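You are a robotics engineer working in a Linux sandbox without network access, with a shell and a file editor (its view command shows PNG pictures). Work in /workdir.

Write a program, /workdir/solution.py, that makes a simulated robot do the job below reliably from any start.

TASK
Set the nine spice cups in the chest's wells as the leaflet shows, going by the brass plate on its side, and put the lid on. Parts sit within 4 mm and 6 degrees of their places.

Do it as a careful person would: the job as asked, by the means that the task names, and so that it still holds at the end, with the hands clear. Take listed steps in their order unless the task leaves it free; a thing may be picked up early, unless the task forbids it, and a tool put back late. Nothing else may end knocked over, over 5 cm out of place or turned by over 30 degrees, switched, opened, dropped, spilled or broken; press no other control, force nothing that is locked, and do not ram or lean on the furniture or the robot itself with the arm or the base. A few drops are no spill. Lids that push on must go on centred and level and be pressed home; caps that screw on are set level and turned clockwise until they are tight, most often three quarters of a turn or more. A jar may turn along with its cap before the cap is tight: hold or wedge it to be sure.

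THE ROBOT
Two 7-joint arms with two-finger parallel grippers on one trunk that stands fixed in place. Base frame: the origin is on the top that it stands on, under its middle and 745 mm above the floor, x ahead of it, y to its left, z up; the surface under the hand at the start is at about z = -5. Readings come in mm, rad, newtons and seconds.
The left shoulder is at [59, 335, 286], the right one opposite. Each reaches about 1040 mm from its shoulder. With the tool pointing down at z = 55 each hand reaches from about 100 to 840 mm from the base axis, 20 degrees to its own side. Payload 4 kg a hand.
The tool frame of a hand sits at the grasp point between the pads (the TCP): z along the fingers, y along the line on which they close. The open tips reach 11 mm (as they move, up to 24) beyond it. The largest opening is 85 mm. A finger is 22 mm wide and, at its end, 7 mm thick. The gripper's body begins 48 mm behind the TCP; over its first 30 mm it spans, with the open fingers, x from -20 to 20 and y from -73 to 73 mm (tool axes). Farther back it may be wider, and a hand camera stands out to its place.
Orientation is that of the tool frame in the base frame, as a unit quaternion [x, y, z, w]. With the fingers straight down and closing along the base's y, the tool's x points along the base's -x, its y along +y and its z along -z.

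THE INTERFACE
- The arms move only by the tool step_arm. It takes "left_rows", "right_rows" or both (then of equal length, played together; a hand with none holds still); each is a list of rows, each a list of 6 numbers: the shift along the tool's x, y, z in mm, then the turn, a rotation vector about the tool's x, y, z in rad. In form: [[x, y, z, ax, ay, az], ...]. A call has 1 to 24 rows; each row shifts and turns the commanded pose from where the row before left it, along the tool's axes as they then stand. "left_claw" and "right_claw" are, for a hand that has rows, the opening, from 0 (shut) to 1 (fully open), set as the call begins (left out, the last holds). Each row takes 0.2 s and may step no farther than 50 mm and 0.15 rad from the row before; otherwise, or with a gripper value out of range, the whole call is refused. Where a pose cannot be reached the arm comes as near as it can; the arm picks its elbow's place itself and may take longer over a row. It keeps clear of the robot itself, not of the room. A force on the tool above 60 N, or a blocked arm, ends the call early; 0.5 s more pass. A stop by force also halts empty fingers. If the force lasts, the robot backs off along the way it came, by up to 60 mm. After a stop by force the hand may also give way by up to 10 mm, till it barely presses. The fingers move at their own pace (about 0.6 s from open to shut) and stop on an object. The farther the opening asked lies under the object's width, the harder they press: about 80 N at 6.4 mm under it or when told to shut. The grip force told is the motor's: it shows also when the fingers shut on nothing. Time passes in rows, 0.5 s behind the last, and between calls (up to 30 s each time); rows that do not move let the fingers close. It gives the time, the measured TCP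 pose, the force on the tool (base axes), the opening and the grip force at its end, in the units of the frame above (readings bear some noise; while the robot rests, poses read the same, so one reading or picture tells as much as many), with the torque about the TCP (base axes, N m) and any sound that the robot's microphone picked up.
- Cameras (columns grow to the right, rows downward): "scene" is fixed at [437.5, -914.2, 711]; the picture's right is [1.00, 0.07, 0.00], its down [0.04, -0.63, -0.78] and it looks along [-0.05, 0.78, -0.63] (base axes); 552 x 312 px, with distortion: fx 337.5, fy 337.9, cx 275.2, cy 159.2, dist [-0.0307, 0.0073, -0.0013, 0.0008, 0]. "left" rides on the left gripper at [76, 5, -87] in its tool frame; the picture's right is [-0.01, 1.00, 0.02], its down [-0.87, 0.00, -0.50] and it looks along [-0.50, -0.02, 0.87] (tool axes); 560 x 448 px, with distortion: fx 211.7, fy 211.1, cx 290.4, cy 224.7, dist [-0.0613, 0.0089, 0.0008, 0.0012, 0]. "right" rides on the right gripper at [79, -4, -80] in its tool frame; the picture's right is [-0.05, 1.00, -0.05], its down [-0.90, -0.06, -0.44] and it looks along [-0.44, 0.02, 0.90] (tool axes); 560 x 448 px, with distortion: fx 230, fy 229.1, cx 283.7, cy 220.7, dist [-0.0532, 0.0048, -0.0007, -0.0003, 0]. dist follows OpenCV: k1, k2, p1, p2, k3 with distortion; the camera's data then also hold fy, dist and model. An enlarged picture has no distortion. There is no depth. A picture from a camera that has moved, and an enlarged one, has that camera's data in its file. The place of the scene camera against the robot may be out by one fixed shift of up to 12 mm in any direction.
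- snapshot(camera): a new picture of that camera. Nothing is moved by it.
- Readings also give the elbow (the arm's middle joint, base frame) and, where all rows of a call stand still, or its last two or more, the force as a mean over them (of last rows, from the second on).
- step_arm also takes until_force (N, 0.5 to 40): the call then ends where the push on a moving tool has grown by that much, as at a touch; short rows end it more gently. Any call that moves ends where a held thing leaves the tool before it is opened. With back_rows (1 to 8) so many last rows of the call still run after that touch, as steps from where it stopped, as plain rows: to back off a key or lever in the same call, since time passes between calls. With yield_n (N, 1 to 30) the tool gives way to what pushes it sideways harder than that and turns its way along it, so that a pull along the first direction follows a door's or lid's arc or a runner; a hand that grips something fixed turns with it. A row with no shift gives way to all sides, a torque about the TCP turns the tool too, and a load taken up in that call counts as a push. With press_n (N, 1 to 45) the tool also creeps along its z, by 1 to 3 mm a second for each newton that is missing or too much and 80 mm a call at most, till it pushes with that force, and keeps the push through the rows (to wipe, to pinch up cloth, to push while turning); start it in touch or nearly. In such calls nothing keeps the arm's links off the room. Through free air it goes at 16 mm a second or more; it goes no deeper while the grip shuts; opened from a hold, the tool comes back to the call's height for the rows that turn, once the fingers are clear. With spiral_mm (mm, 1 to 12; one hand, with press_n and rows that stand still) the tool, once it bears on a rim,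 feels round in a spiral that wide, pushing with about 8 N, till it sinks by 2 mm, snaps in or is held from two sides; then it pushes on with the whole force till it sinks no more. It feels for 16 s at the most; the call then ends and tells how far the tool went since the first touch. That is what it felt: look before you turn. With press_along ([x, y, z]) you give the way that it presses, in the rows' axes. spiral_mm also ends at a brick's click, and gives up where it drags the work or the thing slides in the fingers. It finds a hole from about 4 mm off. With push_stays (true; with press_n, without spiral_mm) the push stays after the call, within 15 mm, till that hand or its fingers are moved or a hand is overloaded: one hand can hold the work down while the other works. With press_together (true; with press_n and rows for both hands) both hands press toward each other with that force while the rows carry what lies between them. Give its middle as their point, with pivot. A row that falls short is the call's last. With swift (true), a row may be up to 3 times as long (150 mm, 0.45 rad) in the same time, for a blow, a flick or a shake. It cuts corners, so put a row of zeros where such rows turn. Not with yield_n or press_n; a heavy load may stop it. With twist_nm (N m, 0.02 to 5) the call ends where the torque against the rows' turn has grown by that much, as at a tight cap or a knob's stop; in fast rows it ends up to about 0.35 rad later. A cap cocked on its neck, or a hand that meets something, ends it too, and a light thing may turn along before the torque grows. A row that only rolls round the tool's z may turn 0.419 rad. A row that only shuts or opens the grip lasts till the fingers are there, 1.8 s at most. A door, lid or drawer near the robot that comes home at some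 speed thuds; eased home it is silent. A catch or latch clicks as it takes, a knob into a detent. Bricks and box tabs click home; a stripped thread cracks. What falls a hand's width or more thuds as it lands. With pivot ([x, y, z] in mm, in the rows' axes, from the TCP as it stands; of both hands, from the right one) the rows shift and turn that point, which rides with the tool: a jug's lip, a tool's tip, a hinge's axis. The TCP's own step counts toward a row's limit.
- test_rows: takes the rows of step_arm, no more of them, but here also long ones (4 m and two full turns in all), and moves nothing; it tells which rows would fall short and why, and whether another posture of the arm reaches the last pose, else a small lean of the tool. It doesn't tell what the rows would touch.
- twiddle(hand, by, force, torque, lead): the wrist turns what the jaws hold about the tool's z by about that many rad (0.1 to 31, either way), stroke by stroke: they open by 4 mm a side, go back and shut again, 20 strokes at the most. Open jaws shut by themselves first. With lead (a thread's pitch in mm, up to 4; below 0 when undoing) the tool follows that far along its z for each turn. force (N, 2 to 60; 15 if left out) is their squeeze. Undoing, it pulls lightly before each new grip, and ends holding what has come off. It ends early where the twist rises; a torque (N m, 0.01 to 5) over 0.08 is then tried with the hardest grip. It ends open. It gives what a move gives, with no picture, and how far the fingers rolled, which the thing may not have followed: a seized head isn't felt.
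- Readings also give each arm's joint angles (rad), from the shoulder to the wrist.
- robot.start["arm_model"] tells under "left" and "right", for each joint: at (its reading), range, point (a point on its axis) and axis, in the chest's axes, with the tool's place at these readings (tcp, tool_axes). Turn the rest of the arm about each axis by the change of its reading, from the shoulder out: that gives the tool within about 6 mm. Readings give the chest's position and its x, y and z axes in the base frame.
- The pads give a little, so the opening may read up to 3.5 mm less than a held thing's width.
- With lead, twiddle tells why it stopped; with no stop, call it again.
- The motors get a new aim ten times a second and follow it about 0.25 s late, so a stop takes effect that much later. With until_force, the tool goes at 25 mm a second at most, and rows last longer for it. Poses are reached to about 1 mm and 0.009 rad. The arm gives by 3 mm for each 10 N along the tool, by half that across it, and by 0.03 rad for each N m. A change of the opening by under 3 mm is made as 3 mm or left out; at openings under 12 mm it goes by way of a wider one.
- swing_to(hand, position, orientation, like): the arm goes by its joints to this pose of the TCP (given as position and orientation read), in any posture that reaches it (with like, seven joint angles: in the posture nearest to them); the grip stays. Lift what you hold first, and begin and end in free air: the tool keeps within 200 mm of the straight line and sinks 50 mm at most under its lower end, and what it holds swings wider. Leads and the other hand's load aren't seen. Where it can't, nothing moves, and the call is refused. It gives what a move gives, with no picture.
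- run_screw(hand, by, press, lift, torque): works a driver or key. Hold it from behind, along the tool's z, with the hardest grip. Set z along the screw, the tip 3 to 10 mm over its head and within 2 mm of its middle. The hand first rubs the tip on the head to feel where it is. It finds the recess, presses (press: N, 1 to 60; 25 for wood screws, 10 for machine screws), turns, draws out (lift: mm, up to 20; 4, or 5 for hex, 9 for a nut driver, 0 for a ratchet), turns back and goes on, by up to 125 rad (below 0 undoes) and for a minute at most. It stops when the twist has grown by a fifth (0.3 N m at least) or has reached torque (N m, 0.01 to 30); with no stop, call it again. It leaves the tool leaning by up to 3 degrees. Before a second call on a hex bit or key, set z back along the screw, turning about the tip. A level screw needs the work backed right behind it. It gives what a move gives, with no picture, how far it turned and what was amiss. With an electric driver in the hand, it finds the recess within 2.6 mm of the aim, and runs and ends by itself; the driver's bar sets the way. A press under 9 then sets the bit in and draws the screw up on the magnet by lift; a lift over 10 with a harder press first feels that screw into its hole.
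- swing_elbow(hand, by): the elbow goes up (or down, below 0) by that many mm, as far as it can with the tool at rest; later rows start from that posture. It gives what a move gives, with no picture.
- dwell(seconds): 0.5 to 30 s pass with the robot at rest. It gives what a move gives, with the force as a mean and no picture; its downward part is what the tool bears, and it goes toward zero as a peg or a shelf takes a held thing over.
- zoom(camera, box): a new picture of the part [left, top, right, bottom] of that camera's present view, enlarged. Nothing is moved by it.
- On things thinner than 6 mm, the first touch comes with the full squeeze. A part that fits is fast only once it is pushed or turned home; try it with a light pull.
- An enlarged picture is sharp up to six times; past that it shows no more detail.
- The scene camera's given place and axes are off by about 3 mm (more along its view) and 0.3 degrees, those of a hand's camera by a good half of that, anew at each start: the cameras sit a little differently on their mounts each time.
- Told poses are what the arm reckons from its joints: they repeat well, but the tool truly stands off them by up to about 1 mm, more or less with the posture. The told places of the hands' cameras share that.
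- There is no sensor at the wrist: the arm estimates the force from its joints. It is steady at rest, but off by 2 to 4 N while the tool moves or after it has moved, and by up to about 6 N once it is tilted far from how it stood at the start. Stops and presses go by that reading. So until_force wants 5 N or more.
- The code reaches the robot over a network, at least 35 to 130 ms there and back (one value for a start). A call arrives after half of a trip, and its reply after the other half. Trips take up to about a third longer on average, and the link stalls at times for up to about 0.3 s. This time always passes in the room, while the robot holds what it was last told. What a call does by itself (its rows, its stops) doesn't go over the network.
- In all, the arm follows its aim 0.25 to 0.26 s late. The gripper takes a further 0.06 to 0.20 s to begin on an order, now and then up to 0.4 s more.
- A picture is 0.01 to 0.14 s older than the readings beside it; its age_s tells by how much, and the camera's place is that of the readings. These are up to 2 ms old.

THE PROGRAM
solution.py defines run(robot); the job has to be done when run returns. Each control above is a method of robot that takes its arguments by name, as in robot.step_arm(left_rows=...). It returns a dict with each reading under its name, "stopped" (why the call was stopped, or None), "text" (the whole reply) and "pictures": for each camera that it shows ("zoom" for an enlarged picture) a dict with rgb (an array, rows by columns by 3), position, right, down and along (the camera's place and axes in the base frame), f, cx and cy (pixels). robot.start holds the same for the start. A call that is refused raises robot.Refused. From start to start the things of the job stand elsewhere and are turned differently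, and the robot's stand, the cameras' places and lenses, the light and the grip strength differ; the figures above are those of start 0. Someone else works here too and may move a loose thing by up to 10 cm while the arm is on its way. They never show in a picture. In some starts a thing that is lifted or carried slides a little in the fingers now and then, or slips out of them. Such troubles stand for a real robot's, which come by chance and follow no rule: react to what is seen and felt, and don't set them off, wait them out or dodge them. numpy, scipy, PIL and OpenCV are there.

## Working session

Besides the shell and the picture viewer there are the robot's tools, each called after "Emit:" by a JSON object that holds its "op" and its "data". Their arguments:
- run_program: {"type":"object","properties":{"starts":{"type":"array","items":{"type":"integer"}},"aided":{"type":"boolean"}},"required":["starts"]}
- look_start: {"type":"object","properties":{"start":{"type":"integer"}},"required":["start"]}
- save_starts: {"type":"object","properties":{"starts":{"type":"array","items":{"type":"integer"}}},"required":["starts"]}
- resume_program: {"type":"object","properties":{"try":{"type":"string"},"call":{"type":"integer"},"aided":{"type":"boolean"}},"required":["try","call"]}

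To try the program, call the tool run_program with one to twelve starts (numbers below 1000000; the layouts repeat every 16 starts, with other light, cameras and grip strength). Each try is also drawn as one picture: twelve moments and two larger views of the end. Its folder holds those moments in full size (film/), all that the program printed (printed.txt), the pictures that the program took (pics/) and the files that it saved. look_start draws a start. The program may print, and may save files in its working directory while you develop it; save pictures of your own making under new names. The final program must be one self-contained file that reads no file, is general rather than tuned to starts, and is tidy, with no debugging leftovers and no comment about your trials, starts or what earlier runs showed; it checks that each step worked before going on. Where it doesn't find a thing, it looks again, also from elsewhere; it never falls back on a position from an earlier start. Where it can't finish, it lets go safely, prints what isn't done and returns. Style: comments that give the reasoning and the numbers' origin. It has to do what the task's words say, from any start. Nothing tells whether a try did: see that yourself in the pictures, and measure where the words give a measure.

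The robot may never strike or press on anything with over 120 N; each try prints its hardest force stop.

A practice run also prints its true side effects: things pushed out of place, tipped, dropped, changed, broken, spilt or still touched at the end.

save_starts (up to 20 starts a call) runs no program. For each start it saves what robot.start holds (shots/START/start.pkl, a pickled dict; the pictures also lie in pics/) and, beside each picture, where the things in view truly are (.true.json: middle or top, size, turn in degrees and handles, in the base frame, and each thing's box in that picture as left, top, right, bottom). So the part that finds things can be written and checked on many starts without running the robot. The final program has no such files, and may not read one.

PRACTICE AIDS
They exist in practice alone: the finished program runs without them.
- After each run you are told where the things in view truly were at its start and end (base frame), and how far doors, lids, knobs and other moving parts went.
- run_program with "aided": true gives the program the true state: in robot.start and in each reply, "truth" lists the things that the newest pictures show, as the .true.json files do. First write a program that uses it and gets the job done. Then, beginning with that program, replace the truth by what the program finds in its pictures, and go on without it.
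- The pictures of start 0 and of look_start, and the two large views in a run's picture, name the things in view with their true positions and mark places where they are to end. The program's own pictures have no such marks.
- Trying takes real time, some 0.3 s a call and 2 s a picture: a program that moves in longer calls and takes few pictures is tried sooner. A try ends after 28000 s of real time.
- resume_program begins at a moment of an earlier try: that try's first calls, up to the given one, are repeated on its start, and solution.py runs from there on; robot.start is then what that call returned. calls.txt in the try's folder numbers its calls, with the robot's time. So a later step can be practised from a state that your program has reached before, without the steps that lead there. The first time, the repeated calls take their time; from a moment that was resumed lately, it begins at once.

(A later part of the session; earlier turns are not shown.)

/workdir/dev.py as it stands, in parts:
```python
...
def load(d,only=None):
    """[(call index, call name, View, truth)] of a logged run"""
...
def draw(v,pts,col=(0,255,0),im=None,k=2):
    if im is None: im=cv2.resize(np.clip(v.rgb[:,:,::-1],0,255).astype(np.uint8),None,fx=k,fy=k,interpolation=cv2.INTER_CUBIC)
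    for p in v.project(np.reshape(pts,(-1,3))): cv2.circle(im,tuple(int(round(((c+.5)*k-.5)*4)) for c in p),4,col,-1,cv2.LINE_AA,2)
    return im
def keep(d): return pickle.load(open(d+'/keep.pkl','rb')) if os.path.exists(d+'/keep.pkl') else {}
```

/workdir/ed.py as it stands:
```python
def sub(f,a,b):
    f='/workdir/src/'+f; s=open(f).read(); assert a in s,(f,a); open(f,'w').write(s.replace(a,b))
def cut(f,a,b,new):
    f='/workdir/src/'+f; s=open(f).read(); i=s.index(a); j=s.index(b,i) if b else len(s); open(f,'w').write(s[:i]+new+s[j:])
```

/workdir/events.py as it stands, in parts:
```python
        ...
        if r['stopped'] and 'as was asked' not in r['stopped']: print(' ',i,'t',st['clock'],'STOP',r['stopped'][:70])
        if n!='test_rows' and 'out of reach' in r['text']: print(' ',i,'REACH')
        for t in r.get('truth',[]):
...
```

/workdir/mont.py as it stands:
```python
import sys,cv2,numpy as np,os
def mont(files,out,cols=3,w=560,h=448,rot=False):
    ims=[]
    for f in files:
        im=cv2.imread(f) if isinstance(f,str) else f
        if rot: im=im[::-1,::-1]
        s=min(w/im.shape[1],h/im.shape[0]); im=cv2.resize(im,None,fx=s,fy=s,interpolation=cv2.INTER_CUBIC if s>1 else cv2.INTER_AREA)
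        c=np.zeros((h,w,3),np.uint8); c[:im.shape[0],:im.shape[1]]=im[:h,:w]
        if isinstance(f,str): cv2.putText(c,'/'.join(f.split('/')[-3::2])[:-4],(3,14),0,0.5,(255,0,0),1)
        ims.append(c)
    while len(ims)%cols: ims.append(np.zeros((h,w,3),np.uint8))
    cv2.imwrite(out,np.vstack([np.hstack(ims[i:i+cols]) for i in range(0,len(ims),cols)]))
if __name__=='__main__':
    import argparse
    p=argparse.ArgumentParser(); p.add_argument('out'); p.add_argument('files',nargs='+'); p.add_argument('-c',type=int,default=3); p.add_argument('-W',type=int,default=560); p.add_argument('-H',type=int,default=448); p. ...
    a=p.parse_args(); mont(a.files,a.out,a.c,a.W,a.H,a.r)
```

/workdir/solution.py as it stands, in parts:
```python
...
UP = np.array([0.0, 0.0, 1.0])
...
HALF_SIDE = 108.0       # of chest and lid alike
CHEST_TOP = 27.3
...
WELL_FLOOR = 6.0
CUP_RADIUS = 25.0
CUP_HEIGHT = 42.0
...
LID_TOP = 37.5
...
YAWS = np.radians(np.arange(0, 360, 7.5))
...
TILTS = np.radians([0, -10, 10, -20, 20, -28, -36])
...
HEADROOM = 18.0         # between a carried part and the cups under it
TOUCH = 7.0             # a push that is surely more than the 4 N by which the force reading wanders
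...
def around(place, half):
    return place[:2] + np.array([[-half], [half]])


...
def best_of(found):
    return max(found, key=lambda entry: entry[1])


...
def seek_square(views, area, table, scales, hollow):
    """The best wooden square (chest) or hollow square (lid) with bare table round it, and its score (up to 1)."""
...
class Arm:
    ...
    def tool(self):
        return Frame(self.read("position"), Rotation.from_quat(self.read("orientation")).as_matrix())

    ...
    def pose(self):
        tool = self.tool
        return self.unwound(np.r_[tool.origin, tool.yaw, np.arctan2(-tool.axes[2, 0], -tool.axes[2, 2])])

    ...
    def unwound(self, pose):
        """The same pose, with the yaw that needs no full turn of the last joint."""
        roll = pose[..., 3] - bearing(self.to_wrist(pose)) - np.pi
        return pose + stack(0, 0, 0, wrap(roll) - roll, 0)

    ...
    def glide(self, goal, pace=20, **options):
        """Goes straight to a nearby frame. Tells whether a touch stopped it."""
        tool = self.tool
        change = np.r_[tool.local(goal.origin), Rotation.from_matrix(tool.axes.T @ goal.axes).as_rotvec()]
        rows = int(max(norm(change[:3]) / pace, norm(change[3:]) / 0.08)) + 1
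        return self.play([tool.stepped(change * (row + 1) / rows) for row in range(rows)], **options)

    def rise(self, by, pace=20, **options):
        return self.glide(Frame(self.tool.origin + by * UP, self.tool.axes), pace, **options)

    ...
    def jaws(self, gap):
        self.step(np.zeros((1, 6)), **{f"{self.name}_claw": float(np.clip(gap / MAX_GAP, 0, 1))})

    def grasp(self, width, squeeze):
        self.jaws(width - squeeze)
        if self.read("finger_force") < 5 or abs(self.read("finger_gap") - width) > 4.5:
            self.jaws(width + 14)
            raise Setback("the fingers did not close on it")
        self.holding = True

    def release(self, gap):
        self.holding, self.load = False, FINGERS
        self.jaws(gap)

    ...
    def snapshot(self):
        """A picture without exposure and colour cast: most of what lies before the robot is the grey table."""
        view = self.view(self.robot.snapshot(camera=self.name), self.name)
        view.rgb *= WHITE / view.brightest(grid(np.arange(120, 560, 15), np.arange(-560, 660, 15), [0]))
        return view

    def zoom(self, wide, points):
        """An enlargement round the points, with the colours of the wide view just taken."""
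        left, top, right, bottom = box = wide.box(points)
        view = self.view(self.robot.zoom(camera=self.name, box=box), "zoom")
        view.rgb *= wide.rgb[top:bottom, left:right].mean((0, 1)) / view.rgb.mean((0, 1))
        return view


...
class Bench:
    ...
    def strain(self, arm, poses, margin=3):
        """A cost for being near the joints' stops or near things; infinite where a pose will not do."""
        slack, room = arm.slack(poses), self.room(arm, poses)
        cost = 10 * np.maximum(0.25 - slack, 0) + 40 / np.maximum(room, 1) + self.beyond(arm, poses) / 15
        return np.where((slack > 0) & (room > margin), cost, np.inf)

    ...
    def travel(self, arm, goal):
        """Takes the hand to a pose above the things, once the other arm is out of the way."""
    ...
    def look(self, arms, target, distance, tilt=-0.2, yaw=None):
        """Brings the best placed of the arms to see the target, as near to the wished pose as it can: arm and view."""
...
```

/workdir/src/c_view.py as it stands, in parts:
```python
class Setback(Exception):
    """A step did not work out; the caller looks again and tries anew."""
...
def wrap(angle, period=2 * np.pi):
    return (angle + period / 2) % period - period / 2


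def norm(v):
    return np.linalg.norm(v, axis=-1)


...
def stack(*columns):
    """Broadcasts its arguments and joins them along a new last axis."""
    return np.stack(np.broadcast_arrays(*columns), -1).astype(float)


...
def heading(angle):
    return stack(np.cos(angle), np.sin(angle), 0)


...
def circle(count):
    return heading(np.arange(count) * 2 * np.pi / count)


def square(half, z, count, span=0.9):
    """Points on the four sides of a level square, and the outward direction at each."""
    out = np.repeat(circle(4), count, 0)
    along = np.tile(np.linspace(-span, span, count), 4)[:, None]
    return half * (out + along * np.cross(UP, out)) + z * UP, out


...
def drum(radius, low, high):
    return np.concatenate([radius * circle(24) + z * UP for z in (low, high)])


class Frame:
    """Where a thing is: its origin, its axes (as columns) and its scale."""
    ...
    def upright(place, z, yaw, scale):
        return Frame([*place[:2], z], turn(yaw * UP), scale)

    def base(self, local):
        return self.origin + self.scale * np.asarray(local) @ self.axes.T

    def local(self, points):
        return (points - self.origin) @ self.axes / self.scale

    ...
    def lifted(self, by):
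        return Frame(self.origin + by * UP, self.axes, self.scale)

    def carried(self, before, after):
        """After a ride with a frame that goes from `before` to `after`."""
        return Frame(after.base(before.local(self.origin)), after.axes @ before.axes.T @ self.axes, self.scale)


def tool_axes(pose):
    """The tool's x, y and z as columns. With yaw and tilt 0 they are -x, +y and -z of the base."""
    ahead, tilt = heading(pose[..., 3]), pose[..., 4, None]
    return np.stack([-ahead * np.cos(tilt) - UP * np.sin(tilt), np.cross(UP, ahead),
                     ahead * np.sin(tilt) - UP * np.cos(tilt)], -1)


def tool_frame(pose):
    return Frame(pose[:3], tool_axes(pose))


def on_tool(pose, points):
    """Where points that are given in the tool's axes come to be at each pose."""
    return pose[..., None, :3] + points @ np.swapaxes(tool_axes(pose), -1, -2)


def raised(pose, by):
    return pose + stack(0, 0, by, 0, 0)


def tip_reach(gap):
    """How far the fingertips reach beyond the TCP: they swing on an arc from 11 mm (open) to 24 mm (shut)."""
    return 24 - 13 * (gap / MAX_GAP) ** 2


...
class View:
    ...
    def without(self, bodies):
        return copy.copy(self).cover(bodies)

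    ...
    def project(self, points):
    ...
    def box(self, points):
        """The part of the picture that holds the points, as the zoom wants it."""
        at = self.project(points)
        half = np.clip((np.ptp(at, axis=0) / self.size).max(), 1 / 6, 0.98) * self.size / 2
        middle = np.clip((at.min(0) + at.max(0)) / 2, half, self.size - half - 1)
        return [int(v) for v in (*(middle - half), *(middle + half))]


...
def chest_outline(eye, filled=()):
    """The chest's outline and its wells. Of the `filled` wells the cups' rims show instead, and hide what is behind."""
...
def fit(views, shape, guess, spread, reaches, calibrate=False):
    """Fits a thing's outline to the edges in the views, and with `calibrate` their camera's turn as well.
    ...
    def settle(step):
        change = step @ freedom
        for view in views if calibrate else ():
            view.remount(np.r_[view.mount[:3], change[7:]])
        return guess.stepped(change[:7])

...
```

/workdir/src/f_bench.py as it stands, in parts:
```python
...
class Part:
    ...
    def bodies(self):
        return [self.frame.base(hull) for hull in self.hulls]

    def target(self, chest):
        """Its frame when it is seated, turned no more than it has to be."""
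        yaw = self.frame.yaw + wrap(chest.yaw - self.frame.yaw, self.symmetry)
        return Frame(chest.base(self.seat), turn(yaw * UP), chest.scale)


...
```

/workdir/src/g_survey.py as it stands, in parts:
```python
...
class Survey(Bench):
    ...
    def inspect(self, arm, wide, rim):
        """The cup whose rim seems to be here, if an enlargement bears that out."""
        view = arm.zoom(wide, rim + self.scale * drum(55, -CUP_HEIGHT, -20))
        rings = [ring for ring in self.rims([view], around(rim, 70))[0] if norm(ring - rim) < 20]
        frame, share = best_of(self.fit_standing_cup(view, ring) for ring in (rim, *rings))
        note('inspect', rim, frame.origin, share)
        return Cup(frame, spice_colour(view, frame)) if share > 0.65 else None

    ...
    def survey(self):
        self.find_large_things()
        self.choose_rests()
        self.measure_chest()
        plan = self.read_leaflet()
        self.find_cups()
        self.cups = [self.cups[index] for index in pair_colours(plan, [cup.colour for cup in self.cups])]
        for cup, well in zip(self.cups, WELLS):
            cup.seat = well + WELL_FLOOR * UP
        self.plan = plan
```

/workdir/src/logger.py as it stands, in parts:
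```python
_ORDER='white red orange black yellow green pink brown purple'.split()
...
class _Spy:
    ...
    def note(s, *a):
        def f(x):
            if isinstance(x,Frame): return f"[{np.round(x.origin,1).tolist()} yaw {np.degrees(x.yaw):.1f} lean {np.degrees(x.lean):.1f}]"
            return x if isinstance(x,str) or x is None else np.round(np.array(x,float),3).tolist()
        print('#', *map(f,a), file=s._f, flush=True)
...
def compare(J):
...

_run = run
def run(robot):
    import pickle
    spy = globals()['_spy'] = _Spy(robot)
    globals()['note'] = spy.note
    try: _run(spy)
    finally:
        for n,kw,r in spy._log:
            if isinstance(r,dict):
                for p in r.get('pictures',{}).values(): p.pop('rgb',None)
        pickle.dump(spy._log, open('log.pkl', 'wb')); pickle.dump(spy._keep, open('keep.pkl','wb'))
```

```bash
cd /workdir && cat > src/h_job.py <<'EOF'


# ---------------------------------------------------------------------------------- setting the parts

class Job(Survey):
    @property
    def lift(self):
        """The height over the table at which parts are carried."""
        return (WELL_FLOOR + CUP_HEIGHT) * self.scale + HEADROOM

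    def finger_room(self, part, poses, gap):
        """How near the fingers come to other things on their way straight down to the poses."""
        walls = [cup.frame.base(drum(CUP_RADIUS, 0, CUP_HEIGHT)) for cup in self.cups if cup is not part]
        walls += [frame.base(square(HALF_SIDE, top, 30, 1)[0])
                  for frame, top in ((self.chest, CHEST_TOP), (self.lid.frame, LID_TOP))]
        walls = np.concatenate(walls)
        tips = on_tool(poses, np.array([[side, 0, tip_reach(gap)] for side in (11, -11)]))
        off = walls - tips.mean(-2, keepdims=True)
        ahead = heading(poses[..., 3, None])
        # A finger is 22 mm wide and 8 mm thick; a leaning one overhangs its tip.
        outside = stack(abs((off * ahead).sum(-1)) - 11 - 12 * abs(poses[..., 4:]),
                        abs((off * np.cross(UP, ahead)).sum(-1)) - gap / 2 - 8)
        return np.where(walls[:, 2] > tips[..., 2].min(-1, keepdims=True) - 1, norm(np.maximum(outside, 0)), 30).min(-1)

    def grips(self, arm, part, frame, spare):
        """The poses, by tilt and yaw, that hold the part at this frame, and their costs with the jaws `spare` mm open."""
        poses = stack(0, 0, 0, frame.yaw + YAWS, TILTS[:, None])
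        # The part's axis passes the pads 7 mm from their ends; their lower corner stays at the height allowed.
        drop = 7 * np.cos(poses[..., 4:]) + 11 * abs(np.sin(poses[..., 4:]))
        poses[..., :3] = frame.base(part.pads_above * UP) + drop * UP - (tip_reach(part.width) - 7) * tool_axes(poses)[..., 2]
        poses = arm.unwound(poses)
        room = self.finger_room(part, poses, part.width + spare)
        cost = np.maximum(self.strain(arm, poses), self.strain(arm, raised(poses, self.lift)))
        return poses, np.where(room > 2, cost + 20 / np.clip(room, 1, 30) + 4 * abs(poses[..., 4]), np.inf)

    def plan_move(self, part):
        """The arm for this part, with its poses for taking it and for setting it."""
        options = []
        for arm in self.arms:
            picks, pick_cost = self.grips(arm, part, part.frame, 16)
            places, place_cost = self.grips(arm, part, part.target(self.chest), 8)
            turning = abs(picks[:, :, None, 3] - arm.pose[3]) + abs(picks[:, :, None, 3] - places[:, None, :, 3])
            cost = pick_cost[:, :, None] + place_cost[:, None] + 0.3 * turning
            cost[:, abs(wrap(YAWS[:, None] - YAWS, part.symmetry)) > 0.01] = np.inf
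            tilt, first, second = np.unravel_index(cost.argmin(), cost.shape)
            options.append((cost.min(), arm, picks[tilt, first], places[tilt, second]))
        cost, *plan = min(options, key=lambda option: option[0])
        note('plan', [o[0] for o in options], plan[0].name, plan[1], plan[2])
        if np.isinf(cost):
            raise Setback("neither hand can take it and set it")
        return plan

    def close_up(self, arm, *bodies):
        wide = arm.snapshot()
        return [wide, arm.zoom(wide, np.concatenate(bodies)[:, None] + 10 * circle(4))]

    def fetch(self, arm, part, pick):
        """Takes the part, after a last look from just above it. Gives the tool's frame in the grip."""
        self.travel(arm, raised(pick, self.lift))
        arm.jaws(part.width + 16)
        views = self.close_up(arm, *part.bodies())
        frame, share = fit(views, part.outline, part.frame, [4, 4, 1.5, 0, 0, 0.04 * (part is self.lid), 0], (6, 3, 1.5))
        note('hover', frame, frame.origin - part.frame.origin, share); check(part, frame)
        if share < 0.5 or norm(frame.origin - part.frame.origin) > 8:
            raise Setback("it is no longer where it stood")
        grip, part.frame = tool_frame(pick).carried(part.frame, frame), frame
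        arm.glide(grip.lifted(36))
        arm.settle(grip, 1.5, until_force=TOUCH)
        arm.grasp(part)
        return arm.tool

    def measure(self, arm, part, rises):
        """Measures part and chest in the same pictures. The part may have moved up or down by any of `rises`."""
        seat = [part.target(self.chest).base(hull) for hull in part.hulls]
        views = self.close_up(arm, *part.bodies(), *seat)

        def fit_part(guess):
            def shape(eye):
                outline = part.outline(eye)
                return outline[self.chest.local(guess.base(outline[:, :3]))[:, 2] > CHEST_TOP]

            return fit(views, shape, guess, [3, 3, 3, 0.04, 0.04, 0.06 * (part is self.lid), 0], (5, 2.5, 1.2))

        frame, share = best_of(fit_part(part.frame.lifted(rise)) for rise in rises)
        note('part', frame, frame.origin - part.frame.origin, share); check(part, frame)
        if share < 0.5:
            raise Setback("it could not be made out")
        part.frame = frame
        filled = [k for k, cup in enumerate(self.cups) if cup.seated]
        chest, share = fit([view.without(part.bodies()) for view in views], lambda eye: chest_outline(eye, filled),
                           self.chest, [4, 4, 1.5, 0, 0, 0.03, 0], (6, 3, 1.5))
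        note('chest', chest, chest.origin - self.chest.origin, share); check('chest', chest)
        if share < 0.5:
            raise Setback("the chest is no longer where it stood")
        self.chest = chest
        return part.frame.origin[2] - part.target(chest).origin[2]

    def insert(self, arm, part):
        """Lowers the held part into its seat by stages, measuring before each."""
        mouth = (CHEST_TOP - part.seat[2]) * self.scale
        for _ in range(7):
            height = self.measure(arm, part, (0, -7, -14))
            home = arm.tool.carried(part.frame, part.target(self.chest))
            note('height', height, 'shift', home.origin - arm.tool.origin)
            if height < 2:
                return
            if height > mouth + 15:
                arm.glide(home.lifted(height))
                arm.settle(home.lifted(mouth + 7), 1.5, until_force=TOUCH)
                continue
            if height < mouth + 3:
                arm.rise(mouth + 5 - height)
            arm.settle(home.lifted(mouth + 4), 0.4)
            arm.glide(home.lifted(-2), 3, until_force=TOUCH)
            note('depth', arm.tool.origin - home.origin)
            if arm.tool.origin[2] < home.origin[2] + 2:
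                return
        raise Setback("it would not go in")

    def let_go(self, arm, part, place):
        """Opens the jaws and makes sure, before the hand leaves, that the part stays behind in its seat."""
        arm.rise(0.8)
        arm.release()
        for _ in range(3):
            # A cup that has slid down the pads can catch on one by its rim; going back to the full depth frees it.
            arm.rise(min(place[2] + self.chest.origin[2] - self.table - arm.tool.origin[2], 0), until_force=TOUCH)
            arm.rise(10)
            height = self.measure(arm, part, (0, 9))
            miss = part.frame.origin - part.target(self.chest).origin
            note('seated?', miss)
            if height < 2.5 and norm(miss) < 3.5 and part.frame.lean < np.radians(4):
                part.frame, part.seated = part.target(self.chest), True
                arm.rise(self.lift - 15)
                return
        raise Setback("it does not sit right")

    def move_part(self, part):
        arm, pick, place = self.plan_move(part)
        grip = self.fetch(arm, part, pick)
        try:
            arm.rise(self.lift)
            self.travel(arm, raised(place, self.lift - part.seat[2] * self.scale))
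            self.insert(arm, part)
        except Setback:
            if arm.held:    # it goes back to where it stood
                arm.rise(self.table + self.lift - part.frame.origin[2])
                self.travel(arm, raised(pick, self.lift))
                arm.glide(grip, 4, until_force=TOUCH)
                arm.release()
            raise
        self.let_go(arm, part, place)

    def set_part(self, part):
        for _ in range(5):
            try:
                self.move_part(part)
                return
            except Setback as setback:
                print(f"The {part.name} is not set yet: {setback}.")
                note('SETBACK', str(setback))
                self.clear_hands()
                self.look_again(part)
        raise Setback(f"the {part.name} could not be set")

    def clear_hands(self):
        for arm in self.arms:
            if arm.tool.origin[2] < self.table + 120:
                arm.rise(self.table + 130 - arm.tool.origin[2])

    def look_again(self, part):
        if part is self.lid:
            return self.measure_lid()
        arm, wide = self.look(self.arms, part.frame.origin, 330)
        rims = [rim for rim in self.rims([wide], around(part.frame.origin, 170))[0]
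                if all(norm(cup.rim - rim) > 1.5 * CUP_RADIUS for cup in self.cups if cup is not part)]
        for rim in rims[:3]:
            cup = self.inspect(arm, wide, rim)
            if cup:
                part.frame = cup.frame
                return
        raise Setback("the cup could not be found again")

    def measure_lid(self):
        arm, wide = self.look(self.arms, self.lid.frame.origin, 330)
        lid, _ = seek_square([wide], around(self.lid.frame.origin, 260), self.table, [self.scale], True)
        view = arm.zoom(wide, lid.base(square(HALF_SIDE + 15, LID_TOP, 2, 1)[0]))
        frame, share = fit([view], lid_outline, lid, [6, 6, 1.5, 0, 0, 0.06, 0], (10, 4, 2))
        note('lid', frame, share); check(self.lid, frame)
        if share < 0.6:
            raise Setback("the lid could not be made out")
        self.lid.frame = frame

    def work(self):
        self.survey()
        for cup in self.cups:
            self.set_part(cup)
        self.measure_lid()
        self.set_part(self.lid)
        for arm in self.arms:
            self.travel(arm, arm.rest)


def run(robot):
    job = Job(robot)
    globals()['_job'] = job
    try:
        job.work()
        print("The nine cups are in their wells and the lid is on.")
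    except Setback as setback:
        print(f"Not finished: {setback}.")
EOF
cat > tmp/t.py <<'EOF'
from ed import *
sub('c_view.py','''        at = self.project(points)
        half =''','''        at = self.project(points).reshape(-1, 2)
        half =''')
sub('g_survey.py','share > 0.65 else None','share > 0.56 else None')
sub('g_survey.py','        self.plan = plan\n','        self.plan = plan; compare(self)\n')
sub('logger.py','_run = run','''def check(part, frame):
    T=_spy._now
    if not T: return
    k='chest' if part=='chest' else 'lid' if part is _job.lid else _ORDER[_job.cups.index(part)]
    h={'chest':14,'lid':29.2}.get(k,21)
    note('   err',k,np.round(frame.base(h*UP)-T[k]['centre'],1),'yaw',round(wrap(np.degrees(frame.yaw)-T[k]['yaw'],90),1) if h!=21 else '','tilt',T[k]['tilt'])

_run = run''')
sub('logger.py','''    try: _run(spy)
''','''    try: _run(spy)
    except Exception:
        import traceback; t=traceback.format_exc(); print(t[-500:]); note(t)
''')
EOF
python3 - < tmp/t.py
cat > build.sh <<'EOF'
#!/bin/bash
cd /workdir && cat src/[a-z]_*.py src/logger.py $@ > solution.py && python3 -m py_compile solution.py && wc -l solution.py
EOF
chmod +x build.sh; ./build.sh
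```

```text
1331 solution.py
```

Emit:
{"op": "run_program", "data": {"starts": [10,11,12,13], "aided": true}}

```text
start 10: the program ran to its end; ended at 247 s after 210 calls; force stops 0; side effects: none; picture: runs/010_start10/film.png
truly, at the start (base frame, mm): wooden spice chest middle [360.0, -91.0, 14.0], turned -89.0 degrees; yellow turmeric cup middle [570.0, 168.0, 21.0], turned 131.0 degrees; red chilli powder cup middle [273.0, 206.0, 21.0], turned 172.0 degrees; black mustard seed cup middle [447.0, 80.0, 21.0], turned -149.0 degrees; brown cumin cup middle [120.0, 66.0, 21.0], turned 18.0 degrees; white urad dal cup middle [308.0, 71.0, 21.0], turned -156.0 degrees; green cardamom cup middle [322.0, 299.0, 21.0], turned -113.0 degrees; orange masoor dal cup middle [414.0, 332.0, 21.0], turned 54.0 degrees; pink rock salt cup middle [57.0, 201.0, 21.0], turned -20.0 degrees; purple dried kokum cup middle [416.0, 215.0, 21.0], turned -70.0 degrees; spice chest lid middle [340.0, -399.0, 29.0], turned 143.0 degrees; leaflet middle [646.0, -150.0, 136.0], turned -88.0 degrees
truly, at the end (base frame, mm): wooden spice chest middle [360.0, -91.0, 14.0], turned -89.0 degrees; yellow turmeric cup middle [570.0, 168.0, 21.0], turned 131.0 degrees; red chilli powder cup middle [425.0, -90.0, 27.0], turned 146.0 degrees; black mustard seed cup middle [359.0, -27.0, 27.0], turned -120.0 degrees; brown cumin cup middle [120.0, 66.0, 21.0], turned 18.0 degrees; white urad dal cup middle [423.0, -26.0, 27.0], turned -155.0 degrees; green cardamom cup middle [322.0, 299.0, 21.0], turned -113.0 degrees; orange masoor dal cup middle [426.0, -155.0, 27.0], turned 55.0 degrees; pink rock salt cup middle [57.0, 201.0, 21.0], turned -20.0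 degrees; purple dried kokum cup middle [416.0, 215.0, 21.0], turned -70.0 degrees; spice chest lid middle [340.0, -399.0, 29.0], turned 143.0 degrees; leaflet middle [646.0, -150.0, 136.0], turned -88.0 degrees
survey t=88.3 chest [ 1.2 -0.1 -1.7] yaw -0.0 cups [2.2 0.8 0.8 1.3 1.3 1.2 1.5 0.9 1.5]
The cup is not set yet: it slipped out of the fingers.
The cup is not set yet: it does not sit right.
The cup is not set yet: the fingers did not close on it.
Not finished: the cup could not be found again.

start 11: the program ran to its end; ended at 462 s after 395 calls; force stops 0; side effects: none; picture: runs/010_start11/film.png
truly, at the start (base frame, mm): wooden spice chest middle [339.0, 172.0, 10.0], turned 65.0 degrees; yellow turmeric cup middle [710.0, 523.0, 16.0], turned 170.0 degrees; red chilli powder cup middle [545.0, 516.0, 16.0], turned -76.0 degrees; black mustard seed cup middle [276.0, 561.0, 16.0], turned -155.0 degrees; brown cumin cup middle [441.0, 487.0, 16.0], turned 48.0 degrees; white urad dal cup middle [418.0, 375.0, 16.0], turned 47.0 degrees; green cardamom cup middle [419.0, 611.0, 16.0], turned 3.0 degrees; orange masoor dal cup middle [300.0, 389.0, 16.0], turned -147.0 degrees; pink rock salt cup middle [510.0, 344.0, 16.0], turned -91.0 degrees; purple dried kokum cup middle [338.0, 534.0, 16.0], turned -137.0 degrees; spice chest lid middle [246.0, -133.0, 24.0], turned 50.0 degrees; leaflet middle [570.0, 43.0, 139.0], turned -105.0 degrees
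truly, at the end (base frame, mm): wooden spice chest middle [334.0, 176.0, 10.0], turned 68.0 degrees; yellow turmeric cup middle [334.0, 177.0, 22.0], turned 73.0 degrees; red chilli powder cup middle [279.0, 199.0, 22.0], turned 12.0 degrees; black mustard seed cup middle [312.0, 122.0, 22.0], turned -159.0 degrees; brown cumin cup middle [388.0, 154.0, 22.0], turned 86.0 degrees; white urad dal cup middle [257.0, 144.0, 22.0], turned 48.0 degrees; green cardamom cup middle [357.0, 231.0, 22.0], turned -34.0 degrees; orange masoor dal cup middle [301.0, 254.0, 22.0], turned -110.0 degrees; pink rock salt cup middle [367.0, 99.0, 22.0], turned -97.0 degrees; purple dried kokum cup middle [412.0, 209.0, 22.0], turned -143.0 degrees; spice chest lid middle [335.0, 176.0, 43.0], turned -22.0 degrees; leaflet middle [570.0, 43.0, 139.0], turned -105.0 degrees
survey t=67.9 chest [-0.3  0.2 -0.6] yaw 0.5 cups [1.3 0.8 0.8 1.  0.6 1.5 1.4 1.3 0.7]
The cup is not set yet: it would not go in.
The nine cups are in their wells and the lid is on.

start 12: the program ran to its end; ended at 638 s after 583 calls; force stops 0; side effects: none; picture: runs/010_start12/film.png
truly, at the start (base frame, mm): wooden spice chest middle [371.0, -117.0, 7.0], turned -96.0 degrees; yellow turmeric cup middle [635.0, 56.0, 15.0], turned 63.0 degrees; red chilli powder cup middle [207.0, 82.0, 15.0], turned -48.0 degrees; black mustard seed cup middle [346.0, 109.0, 15.0], turned 23.0 degrees; brown cumin cup middle [307.0, 370.0, 15.0], turned 63.0 degrees; white urad dal cup middle [433.0, 91.0, 15.0], turned 152.0 degrees; green cardamom cup middle [390.0, 214.0, 15.0], turned 75.0 degrees; orange masoor dal cup middle [310.0, 177.0, 15.0], turned -82.0 degrees; pink rock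 salt cup middle [314.0, 256.0, 15.0], turned -75.0 degrees; purple dried kokum cup middle [520.0, 43.0, 15.0], turned -80.0 degrees; spice chest lid middle [371.0, -422.0, 23.0], turned -8.0 degrees; leaflet middle [668.0, -244.0, 123.0], turned -98.0 degrees
truly, at the end (base frame, mm): wooden spice chest middle [359.0, -117.0, 7.0], turned -92.0 degrees; yellow turmeric cup middle [359.0, -117.0, 21.0], turned 54.0 degrees; red chilli powder cup middle [425.0, -119.0, 21.0], turned -4.0 degrees; black mustard seed cup middle [361.0, -52.0, 21.0], turned 14.0 degrees; brown cumin cup middle [294.0, -115.0, 21.0], turned 61.0 degrees; white urad dal cup middle [427.0, -52.0, 21.0], turned 151.0 degrees; green cardamom cup middle [358.0, -184.0, 21.0], turned 96.0 degrees; orange masoor dal cup middle [424.0, -186.0, 21.0], turned -84.0 degrees; pink rock salt cup middle [295.0, -49.0, 21.0], turned -69.0 degrees; purple dried kokum cup middle [292.0, -181.0, 21.0], turned -81.0 degrees; spice chest lid middle [371.0, -422.0, 23.0], turned -8.0 degrees; leaflet middle [668.0, -244.0, 123.0], turned -98.0 degrees
survey t=64.9 chest [ 0.9 -0.1 -1.7] yaw 0.5 cups [1.1 0.2 0.4 0.9 0.5 0.8 0.6 0.7 0.4]
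The cup is not set yet: it would not go in.
The cup is not set yet: it would not go in.
The cup is not set yet: it would not go in.
The cup is not set yet: it would not go in.
The cup is not set yet: the fingers did not close on it.
The cup is not set yet: it does not sit right.
Not finished: the cup could not be found again.

start 13: the program ran to its end; ended at 445 s after 381 calls; force stops 0; side effects: none; picture: runs/010_start13/film.png
truly, at the start (base frame, mm): wooden spice chest middle [421.0, -18.0, 10.0], turned 92.0 degrees; yellow turmeric cup middle [233.0, 367.0, 18.0], turned 13.0 degrees; red chilli powder cup middle [257.0, 272.0, 18.0], turned -99.0 degrees; black mustard seed cup middle [415.0, 164.0, 18.0], turned -60.0 degrees; brown cumin cup middle [481.0, 233.0, 18.0], turned 136.0 degrees; white urad dal cup middle [156.0, 123.0, 18.0], turned 93.0 degrees; green cardamom cup middle [593.0, 274.0, 18.0], turned 81.0 degrees; orange masoor dal cup middle [376.0, 318.0, 18.0], turned -86.0 degrees; pink rock salt cup middle [342.0, 224.0, 18.0], turned 172.0 degrees; purple dried kokum cup middle [509.0, 150.0, 18.0], turned -98.0 degrees; spice chest lid middle [263.0, -312.0, 27.0], turned -89.0 degrees; leaflet middle [701.0, 12.0, 118.0], turned -105.0 degrees
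truly, at the end (base frame, mm): wooden spice chest middle [422.0, -18.0, 10.0], turned 92.0 degrees; yellow turmeric cup middle [422.0, -19.0, 24.0], turned -38.0 degrees; red chilli powder cup middle [352.0, -21.0, 24.0], turned -67.0 degrees; black mustard seed cup middle [423.0, -87.0, 24.0], turned -6.0 degrees; brown cumin cup middle [490.0, -16.0, 24.0], turned 117.0 degrees; white urad dal cup middle [354.0, -89.0, 24.0], turned 95.0 degrees; green cardamom cup middle [419.0, 50.0, 24.0], turned 120.0 degrees; orange masoor dal cup middle [351.0, 48.0, 24.0], turned -84.0 degrees; pink rock salt cup middle [493.0, -85.0, 24.0], turned -163.0 degrees; purple dried kokum cup middle [488.0, 53.0, 24.0], turned -96.0 degrees; spice chest lid middle [422.0, -18.0, 49.0], turned -88.0 degrees
survey t=64.9 chest [-0.7 -0.2 -1.4] yaw -0.6 cups [1.6 0.5 1.4 0.3 0.8 1.1 0.4 0.3 0.6]
The cup is not set yet: the fingers did not close on it.
The cup is not set yet: it slipped out of the fingers.
The lid is not set yet: it slipped out of the fingers.
The lid is not set yet: it slipped out of the fingers.
The nine cups are in their wells and the lid is on.
```

```bash
cd /workdir; python3 events.py runs/010_* | cut -c1-200; cat > lg.sh <<'EOF'
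#!/bin/bash
# lg.sh run from to : compact log between call numbers
awk -v a=$2 -v b=$3 '/^[0-9]+ /{n=$1} n>=a&&n<=b' /workdir/runs/$1/log.txt | grep -v -E '^[0-9]+ (snapshot|zoom)' | sed -E 's/ q=\[[^]]*\]//; s/step_arm //; s/_rows//; s/stopped in row ([0-9]+) \((left|right) hand\): the force on the tool changed.*/TOUCH \1/; s/until_force/uf/; s/([0-9]\.[0-9][0-9])[0-9]/\1/g; s/, /,/g' | cut -c1-190
EOF
chmod +x lg.sh; ./lg.sh 010_start12 55 135
```

```text
== runs/010_start10
  20 REACH
  24 REACH
  36 REACH
  42 REACH
  54 REACH
  58 REACH
  67 REACH
  93 t 124.8 STOP stopped in row 4 (left hand): the held thing left the tool; the comman
  93 t 124.8 fell red [273.0, 206.0, 21.0] -> [278.0, 197.0, 21.0] yaw 172.0 -177.0 tilt 0
  162 REACH
  169 t 208.2 slide black [0.2 0.2 0.2] tilt 4 F [0.3, -0.2, 1.5]
  175 t 215.0 fell black [359.0, -27.0, 28.0] -> [359.0, -27.0, 27.0] yaw -119.0 -120.0 tilt 0
  191 REACH
  197 REACH
  end [('yellow', [210.0, 259.0, -6.0], 0), ('green', [-40.0, 454.0, -6.0], 0), ('pink', [-238.0, 229.0, -6.0], 0), ('brown', [-176.0, 158.0, -6.0], 0), ('purple', [119.0, 371.0, -6.0], 0)] lid [-20.0
== runs/010_start11
  24 REACH
  54 REACH
  102 REACH
  109 t 143.9 slide orange [-3.1 -0.2  8.5] tilt 0 F [0.7, -0.5, 1.1]
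  111 REACH
  139 t 185.3 slide black [-0.1  0.3 -3. ] tilt 0 F [-1.6, 0.6, -0.2]
  142 t 186.7 slide black [ 0.3 -0.5  0.3] tilt 2 F [-1.4, -0.2, 0.1]
  152 t 196.6 fell black [319.0, 119.0, 28.0] -> [318.0, 119.0, 22.0] yaw -161.0 -161.0 tilt 0
  159 REACH
  end [] lid [1.0, 0.0, -0.6] 0.0 0
== runs/010_start12
  34 REACH
  41 REACH
  45 REACH
  337 REACH
  341 t 375.3 moved red [207.0, 82.0, 15.0] -> [130.0, 96.0, 15.0] yaw -48.0 -48.0 tilt 0
  352 REACH
  361 REACH
  409 REACH
  418 REACH
  489 REACH
  498 REACH
  end [] lid [12.0, -305.0, -21.9] -6.0 0
== runs/010_start13
  20 REACH
  25 REACH
  42 REACH
  47 REACH
  83 REACH
  104 REACH
  139 REACH
  161 REACH
  165 t 200.1 moved yellow [233.0, 367.0, 18.0] -> [205.0, 427.0, 18.0] yaw 13.0 13.0 tilt 0
  166 t 202.1 moved yellow [205.0, 427.0, 18.0] -> [194.0, 451.0, 18.0] yaw 13.0 13.0 tilt 0
  173 REACH
  240 REACH
  266 t 321.4 STOP stopped in row 4 (left hand): the held thing left the tool; the comman
  266 t 321.4 fell brown [481.0, 233.0, 18.0] -> [451.0, 311.0, 18.0] yaw 136.0 123.0 tilt 1
  335 t 391.9 STOP stopped in row 4 (left hand): the held thing left the tool; the comman
  335 t 391.9 fell lid [263.0, -312.0, 97.0] -> [278.0, -287.0, 27.0] yaw -89.0 -89.0 tilt 0
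  337 REACH
  347 t 404.9 STOP stopped in row 4 (left hand): the held thing left the tool; the comman
  361 t 429.2 slide lid [0.2 0.5 5.5] tilt 1 F [-0.9, -1.4, -7.3]
  end [] lid [0.0, 0.0, -0.2] 0.0 0
# part [[443.7,-57.9,59.0] yaw 1.6 lean 0.6] [0.15,-0.44,0.66] 1.0
#    err white [-0.3,-0.7,-0.2] yaw  tilt 0.0
# chest [[371.4,-117.3,-9.2] yaw -95.5 lean 0.0] [-0.51,-0.28,-0.54] 0.88
#    err chest [0.4,-0.3,-1.7] yaw 0.5 tilt 0.0
# height 62.05 shift [0.09,-0.18,-62.04]
56 {left: 1} t=79.6 p=[444.9,-57.7,103.1] F=[-0.7,0.5,-0.9] g=51.6/42.5
57 {left: 2,uf: 7.0} t=81.6 p=[444.4,-57.1,68.6] F=[1.1,0.3,-0.6] g=51.6/43.0
      > white [445.0,-57.0,47.0] yaw 154.0 tilt 0
# part [[444.4,-57.2,25.4] yaw 2.2 lean 0.3] [0.29,0.26,0.28] 1.0
#    err white [-0.7,-0.2,0.2] yaw  tilt 0.0
# chest [[371.0,-117.2,-11.7] yaw -95.4 lean 0.0] [-0.37,0.16,-2.45] 0.93
#    err chest [-0.0,-0.2,-4.2] yaw 0.6 tilt 0.0
# height 30.88 shift [-0.86,-0.10,-30.88]
60 {left: 1} t=82.8 p=[442.8,-57.1,64.3] F=[-0.5,0.3,-0.2] g=51.6/42.5
      > white [443.0,-57.0,42.0] yaw 154.0 tilt 0
61 {left: 1} t=83.6 p=[444.2,-57.2,64.3] F=[-0.8,1.6,-0.2] g=51.6/42.6
      > white [444.0,-57.0,42.0] yaw 154.0 tilt 1
62 {left: 1} t=84.4 p=[443.2,-57.6,64.1] F=[0.4,1.7,-1.7] g=51.6/42.5
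      > white [444.0,-57.0,42.0] yaw 154.0 tilt 0
63 {left: 1} t=85.2 p=[442.8,-56.9,63.9] F=[0.4,0.9,-1.6] g=51.6/43.4
64 {left: 10,uf: 7.0} t=87.8 p=[444.0,-57.6,43.0] F=[-0.7,2.4,0.9] g=51.6/42.6 !! TOUCH 10
      > white [444.0,-57.0,21.0] yaw 154.0 tilt 0
# depth [0.46,-0.39,5.28]
# part [[443.9,-57.8,-0.9] yaw 2.2 lean 0.3] [0.18,0.11,-0.72] 0.97
#    err white [0.0,-0.8,-0.1] yaw  tilt 0.0
# chest [[370.6,-117.3,-11.7] yaw -95.6 lean 0.0] [-0.34,-0.08,0.02] 0.89
#    err chest [-0.4,-0.3,-4.1] yaw 0.4 tilt 0.0
# height 4.53 shift [-0.98,0.12,-4.53]
67 {left: 2} t=89.3 p=[444.0,-57.4,65.0] F=[-0.8,2.9,-0.5] g=51.6/42.4
      > white [444.0,-57.0,43.0] yaw 154.0 tilt 1
68 {left: 1} t=90.2 p=[443.0,-57.5,64.9] F=[-0.8,2.0,-1.5] g=51.6/42.8
      > white [444.0,-58.0,43.0] yaw 154.0 tilt 0
69 {left: 1} t=91.0 p=[442.9,-57.5,64.7] F=[-0.8,1.9,-1.5] g=51.6/43.0
70 {left: 1} t=91.8 p=[443.2,-57.9,64.5] F=[0.1,1.6,-0.8] g=51.6/43.2
71 {left: 1} t=92.6 p=[443.0,-57.6,65.4] F=[0.2,2.0,-1.2] g=51.6/42.3
72 {left: 10,uf: 7.0} t=95.3 p=[443.1,-57.8,43.1] F=[0.1,0.7,1.5] g=51.6/42.1 !! TOUCH 10
      > white [444.0,-58.0,21.0] yaw 154.0 tilt 0
# depth [0.08,-0.32,4.63]
# part [[443.1,-58.3,-1.3] yaw 2.2 lean 0.3] [-0.15,-0.28,-0.43] 1.0
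#    err white [-0.8,-0.3,-0.5] yaw  tilt 0.0
# chest [[370.7,-117.3,-11.6] yaw -95.5 lean 0.0] [0.10,-0.05,0.02] 0.95
#    err chest [-0.3,-0.3,-4.1] yaw 0.5 tilt 0.0
# height 4.17 shift [-0.05,0.58,-4.17]
75 {left: 2} t=96.7 p=[443.0,-57.6,66.7] F=[0.3,0.5,-1.1] g=51.6/42.6
      > white [444.0,-58.0,45.0] yaw 154.0 tilt 0
76 {left: 1} t=97.5 p=[443.5,-56.3,64.1] F=[-0.1,-0.5,-0.2] g=51.6/42.5
      > white [444.0,-56.0,42.0] yaw 154.0 tilt 0
77 {left: 1} t=98.3 p=[443.1,-57.8,65.5] F=[-0.6,1.9,-1.4] g=51.6/42.5
      > white [444.0,-58.0,43.0] yaw 154.0 tilt 1
78 {left: 1} t=99.2 p=[443.0,-56.5,64.3] F=[-1.0,1.4,-0.5] g=51.6/42.4
      > white [443.0,-56.0,42.0] yaw 154.0 tilt 0
79 {left: 1} t=100.0 p=[443.1,-57.9,65.8] F=[-0.4,2.0,-2.5] g=51.6/42.3
      > white [443.0,-58.0,43.0] yaw 154.0 tilt 1
80 {left: 10,uf: 7.0} t=102.6 p=[442.9,-57.2,43.0] F=[-0.4,2.0,1.9] g=51.6/42.3 !! TOUCH 10
      > white [444.0,-57.0,21.0] yaw 154.0 tilt 0
# depth [-0.14,0.01,4.07]
# part [[442.8,-57.7,-0.8] yaw 1.8 lean 0.2] [-0.37,-0.05,0.53] 1.0
#    err white [-1.2,-0.6,-0.0] yaw  tilt 0.0
# chest [[370.4,-117.2,-11.6] yaw -95.5 lean 0.0] [-0.38,0.1,0.00] 0.97
#    err chest [-0.6,-0.2,-4.1] yaw -0.5 tilt 0.0
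# height 4.60 shift [0.08,-0.01,-4.60]
83 {left: 2} t=104.0 p=[442.4,-56.1,65.7] F=[-0.7,3.0,-2.0] g=51.6/43.1
      > white [443.0,-56.0,43.0] yaw 154.0 tilt 0
84 {left: 1} t=104.9 p=[443.3,-58.4,64.3] F=[-0.4,0.9,-1.4] g=51.6/42.9
      > white [444.0,-58.0,42.0] yaw 154.0 tilt 0
85 {left: 1} t=105.8 p=[443.2,-57.1,64.9] F=[-0.1,0.7,-1.0] g=51.6/42.5
      > white [444.0,-57.0,43.0] yaw 154.0 tilt 1
86 {left: 1} t=106.6 p=[442.6,-57.1,64.3] F=[-0.3,1.6,0.5] g=51.6/43.0
      > white [443.0,-57.0,42.0] yaw 154.0 tilt 0
87 {left: 1} t=107.5 p=[442.6,-57.0,64.0] F=[-0.3,1.6,0.3] g=51.6/42.6
88 {left: 10,uf: 7.0} t=110.2 p=[443.7,-57.4,43.2] F=[-0.6,2.4,0.9] g=51.6/42.3 !! TOUCH 10
      > white [444.0,-57.0,21.0] yaw 154.0 tilt 1
# depth [0.72,-0.18,4.80]
# part [[443.8,-58.1,-0.8] yaw 2.2 lean 0.4] [0.07,-0.09,-0.16] 1.0
#    err white [-0.3,-1.0,0.0] yaw  tilt 1.0
# chest [[370.2,-117.0,-11.8] yaw -95.3 lean 0.0] [-0.18,0.22,-0.12] 0.95
#    err chest [-0.8,-0.0,-4.2] yaw -0.3 tilt 0.0
# height 4.76 shift [-1.17,0.77,-4.76]
91 {left: 2} t=111.7 p=[443.1,-56.6,65.8] F=[-0.3,2.3,-1.9] g=51.6/43.0
      > white [444.0,-56.0,44.0] yaw 154.0 tilt 1
92 {left: 1} t=112.5 p=[443.3,-56.7,63.6] F=[-0.3,1.3,-0.4] g=51.6/42.4
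      > white [444.0,-56.0,42.0] yaw 154.0 tilt 1
93 {left: 1} t=113.3 p=[442.4,-57.0,64.9] F=[-1.0,1.8,-0.8] g=51.6/42.8
      > white [443.0,-57.0,43.0] yaw 154.0 tilt 0
94 {left: 1} t=114.1 p=[442.3,-57.0,64.4] F=[-0.5,2.1,-0.8] g=51.6/42.4
95 {left: 1} t=115.1 p=[442.1,-56.2,64.0] F=[-0.7,-0.1,-0.6] g=51.6/42.5
96 {left: 10,uf: 7.0} t=117.8 p=[443.2,-57.0,42.9] F=[-0.9,1.3,0.9] g=51.6/42.5 !! TOUCH 10
      > white [444.0,-57.0,21.0] yaw 154.0 tilt 0
# depth [0.67,-0.37,4.46]
# part [[443.3,-57.3,-0.9] yaw 2.1 lean 0.1] [0.20,0.20,0.15] 0.97
#    err white [-0.7,-0.2,-0.1] yaw  tilt 0.0
# chest [[370.0,-116.9,-11.8] yaw -95.5 lean 0.0] [-0.12,0.14,0.0] 0.97
#    err chest [-1.0,0.1,-4.2] yaw -0.5 tilt 0.0
# height 4.61 shift [-0.87,0.10,-4.61]
99 {left: 2} t=119.2 p=[443.1,-56.7,65.7] F=[-0.2,1.8,-1.8] g=51.6/43.0
      > white [444.0,-56.0,44.0] yaw 154.0 tilt 0
100 {left: 1} t=120.0 p=[442.9,-56.4,63.8] F=[0.4,2.4,-1.3] g=51.6/42.6
      > white [443.0,-56.0,42.0] yaw 154.0 tilt 0
101 {left: 1} t=120.8 p=[441.9,-56.8,65.4] F=[0.5,3.7,-1.3] g=51.6/42.6
102 {left: 1} t=121.6 p=[441.9,-56.8,63.6] F=[-0.4,2.4,-0.1] g=51.6/42.8
      > white [443.0,-57.0,41.0] yaw 154.0 tilt 1
103 {left: 1} t=122.5 p=[443.5,-57.5,64.8] F=[-0.3,1.9,-1.0] g=51.6/42.5
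      > white [444.0,-57.0,43.0] yaw 154.0 tilt 0
104 {left: 10,uf: 7.0} t=125.1 p=[442.4,-57.5,42.8] F=[0.5,1.5,1.4] g=51.6/42.8 !! TOUCH 10
      > white [443.0,-57.0,21.0] yaw 154.0 tilt 0
# depth [0.07,-0.60,4.51]
105 {left: 4} t=126.7 p=[442.0,-57.8,103.4] F=[-1.3,1.0,-0.6] g=51.6/42.9
      > white [443.0,-58.0,81.0] yaw 154.0 tilt 0
106 {left: 7} t=128.8 p=[434.0,92.0,101.4] F=[0.1,0.9,-0.1] g=51.6/42.7
      > white [434.0,92.0,79.0] yaw 152.0 tilt 1
107 {left: 17,uf: 7.0} t=132.9 p=[434.0,89.6,36.9] F=[-1.0,1.7,1.2] g=51.6/42.4
      > white [434.0,90.0,15.0] yaw 152.0 tilt 0
108 {left: 1,left_claw: 0.7} t=133.9 p=[434.0,89.6,36.9] F=[-0.9,1.8,1.4] g=60.5/0.1
# SETBACK it would not go in
109 {left: 5} t=135.5 p=[433.9,89.3,121.9] F=[0.2,1.0,-0.8] g=60.5/0.0
110 {left: 3} t=136.8 p=[395.7,50.6,225.2] F=[-0.2,0.9,-1.4] g=60.5/0.1
# inspect [433.87,89.06,34.86] [434.08,89.32,-9.03] 0.61
# plan [3.37,5.13] left [434.08,89.32,34.81,3.79,0.0] [442.43,-57.07,38.30,3.83,0.0]
113 {left: 4} t=138.8 p=[433.5,89.1,101.6] F=[-0.3,1.0,0.0] g=60.5/0.1
114 {left: 1,left_claw: 0.8} t=139.9 p=[433.4,89.0,101.7] F=[-0.5,0.8,0.0] g=68.4/0.1
# hover [[433.7,89.3,-7.5] yaw 0.0 lean 0.0] [-0.41,-0.05,1.57] 0.92
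#    err white [-0.3,-0.7,-0.7] yaw  tilt 0.0
117 {left: 2} t=141.2 p=[433.8,89.4,72.8] F=[0.2,1.9,1.1] g=68.4/0.0
118 {left: 2,uf: 7.0} t=143.3 p=[433.2,89.0,36.1] F=[0.5,0.5,1.0] g=68.4/0.1
119 {left: 1,left_claw: 0.55} t=144.3 p=[433.2,89.0,36.3] F=[0.6,0.4,1.2] g=51.6/36.0
120 {left: 4} t=145.7 p=[433.0,89.2,104.6] F=[0.5,0.6,-1.4] g=51.6/36.5
      > white [434.0,90.0,83.0] yaw 152.0 tilt 0
121 {left: 7} t=147.8 p=[442.6,-57.6,98.5] F=[0.4,2.5,0.1] g=51.6/35.9
      > white [444.0,-57.0,77.0] yaw 154.0 tilt 0
# part [[443.6,-56.9,55.5] yaw 1.8 lean 0.2] [0.37,0.21,0.72] 1.0
#    err white [-0.4,0.1,0.3] yaw  tilt 0.0
# chest [[370.6,-116.9,-9.8] yaw -95.3 lean 0.0] [0.52,-0.08,1.96] 0.88
#    err chest [-0.4,0.1,-2.3] yaw -0.3 tilt 0.0
# height 59.04 shift [-0.61,-0.15,-59.04]
124 {left: 1} t=149.3 p=[442.7,-57.6,98.7] F=[-0.3,2.3,0.8] g=51.6/36.8
125 {left: 2,uf: 7.0} t=151.1 p=[441.7,-57.1,68.4] F=[-0.4,1.5,-0.3] g=51.6/37.0
      > white [443.0,-56.0,47.0] yaw 155.0 tilt 0
# part [[442.1,-56.4,25.4] yaw 2.2 lean 0.1] [-0.33,-0.17,0.02] 0.97
#    err white [-0.9,-0.5,0.2] yaw  tilt 0.0
# chest [[370.3,-117.0,-12.0] yaw -95.2 lean 0.0] [-0.23,-0.10,-2.17] 0.95
#    err chest [-0.7,-0.0,-4.5] yaw -0.2 tilt 0.0
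# height 31.14 shift [0.29,-0.37,-31.14]
128 {left: 1} t=152.4 p=[442.3,-58.2,63.5] F=[-0.4,0.5,-0.5] g=51.6/36.3
      > white [443.0,-57.0,42.0] yaw 155.0 tilt 0
129 {left: 1} t=153.2 p=[441.9,-57.0,63.5] F=[-0.9,0.6,-0.6] g=51.6/36.8
130 {left: 1} t=154.3 p=[441.7,-56.9,64.0] F=[0.1,1.1,-0.6] g=51.6/36.5
131 {left: 1} t=155.2 p=[441.6,-58.1,62.9] F=[1.0,1.4,-0.5] g=51.6/36.6
132 {left: 10,uf: 7.0} t=157.8 p=[442.5,-58.0,42.5] F=[-0.6,2.3,3.7] g=51.6/36.9 !! TOUCH 10
      > white [444.0,-57.0,21.0] yaw 155.0 tilt 0
# depth [0.51,-0.52,5.24]
# part [[443.2,-57.7,-0.6] yaw 2.6 lean 0.1] [0.20,-0.08,-0.05] 0.97
#    err white [-0.8,-0.6,0.2] yaw  tilt 0.0
# chest [[369.8,-117.2,-12.0] yaw -95.3 lean 0.0] [-0.49,-0.12,0.00] 0.95
#    err chest [-1.2,-0.2,-4.5] yaw -0.3 tilt 0.0
# height 5.17 shift [-1.03,0.32,-5.17]
135 {left: 2} t=159.3 p=[442.6,-57.9,65.0] F=[0.4,1.1,-1.2] g=51.6/36.3
      > white [444.0,-57.0,43.0] yaw 155.0 tilt 0
```

```bash
cd /workdir && sed -i "s/if n!='test_rows' and 'out of reach'/if n=='step_arm' and 'out of reach'/" events.py && cat > tmp/t.py <<'EOF'
from dev import *
d='runs/010_start12'; K=keep(d); sc=K['scale']; print(sc,K['mounts'])
L=[x for x in load(d,(54,59)) if x[0]>=54]
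ims=[]
for i,n,v,T in L:
    print(i,n,T['chest'])
    ch=Frame.upright([371,-117.2],-7.6,np.radians(-95.4),sc)
    o=chest_outline(ch.local(v.camera.origin))
    ims.append(draw(v,ch.base(o[:,:3])))
mont.mont(ims,'tmp/m.png',2,900,720)
EOF
python3 - < tmp/t.py
```

```text
1.0373653696699006 {'left': array([-2.95, -0.78, -0.62,  0.  ,  0.  ,  0.  ]), 'right': array([-0.1 ,  1.76,  0.14,  0.  , -0.  ,  0.  ])}
54 snapshot {'name': 'wooden spice chest', 'centre': [371.0, -117.0, 7.0], 'size': [224.0, 225.0, 29.0], 'yaw': -96.0, 'tilt': 0, 'foot_top_z': [-7.0, 22.0]}
55 zoom {'name': 'wooden spice chest', 'centre': [371.0, -117.0, 7.0], 'size': [224.0, 225.0, 29.0], 'yaw': -96.0, 'tilt': 0, 'foot_top_z': [-7.0, 22.0]}
58 snapshot {'name': 'wooden spice chest', 'centre': [371.0, -117.0, 7.0], 'size': [224.0, 225.0, 29.0], 'yaw': -96.0, 'tilt': 0, 'foot_top_z': [-7.0, 22.0]}
59 zoom {'name': 'wooden spice chest', 'centre': [371.0, -117.0, 7.0], 'size': [224.0, 225.0, 29.0], 'yaw': -96.0, 'tilt': 0, 'foot_top_z': [-7.0, 22.0]}
```

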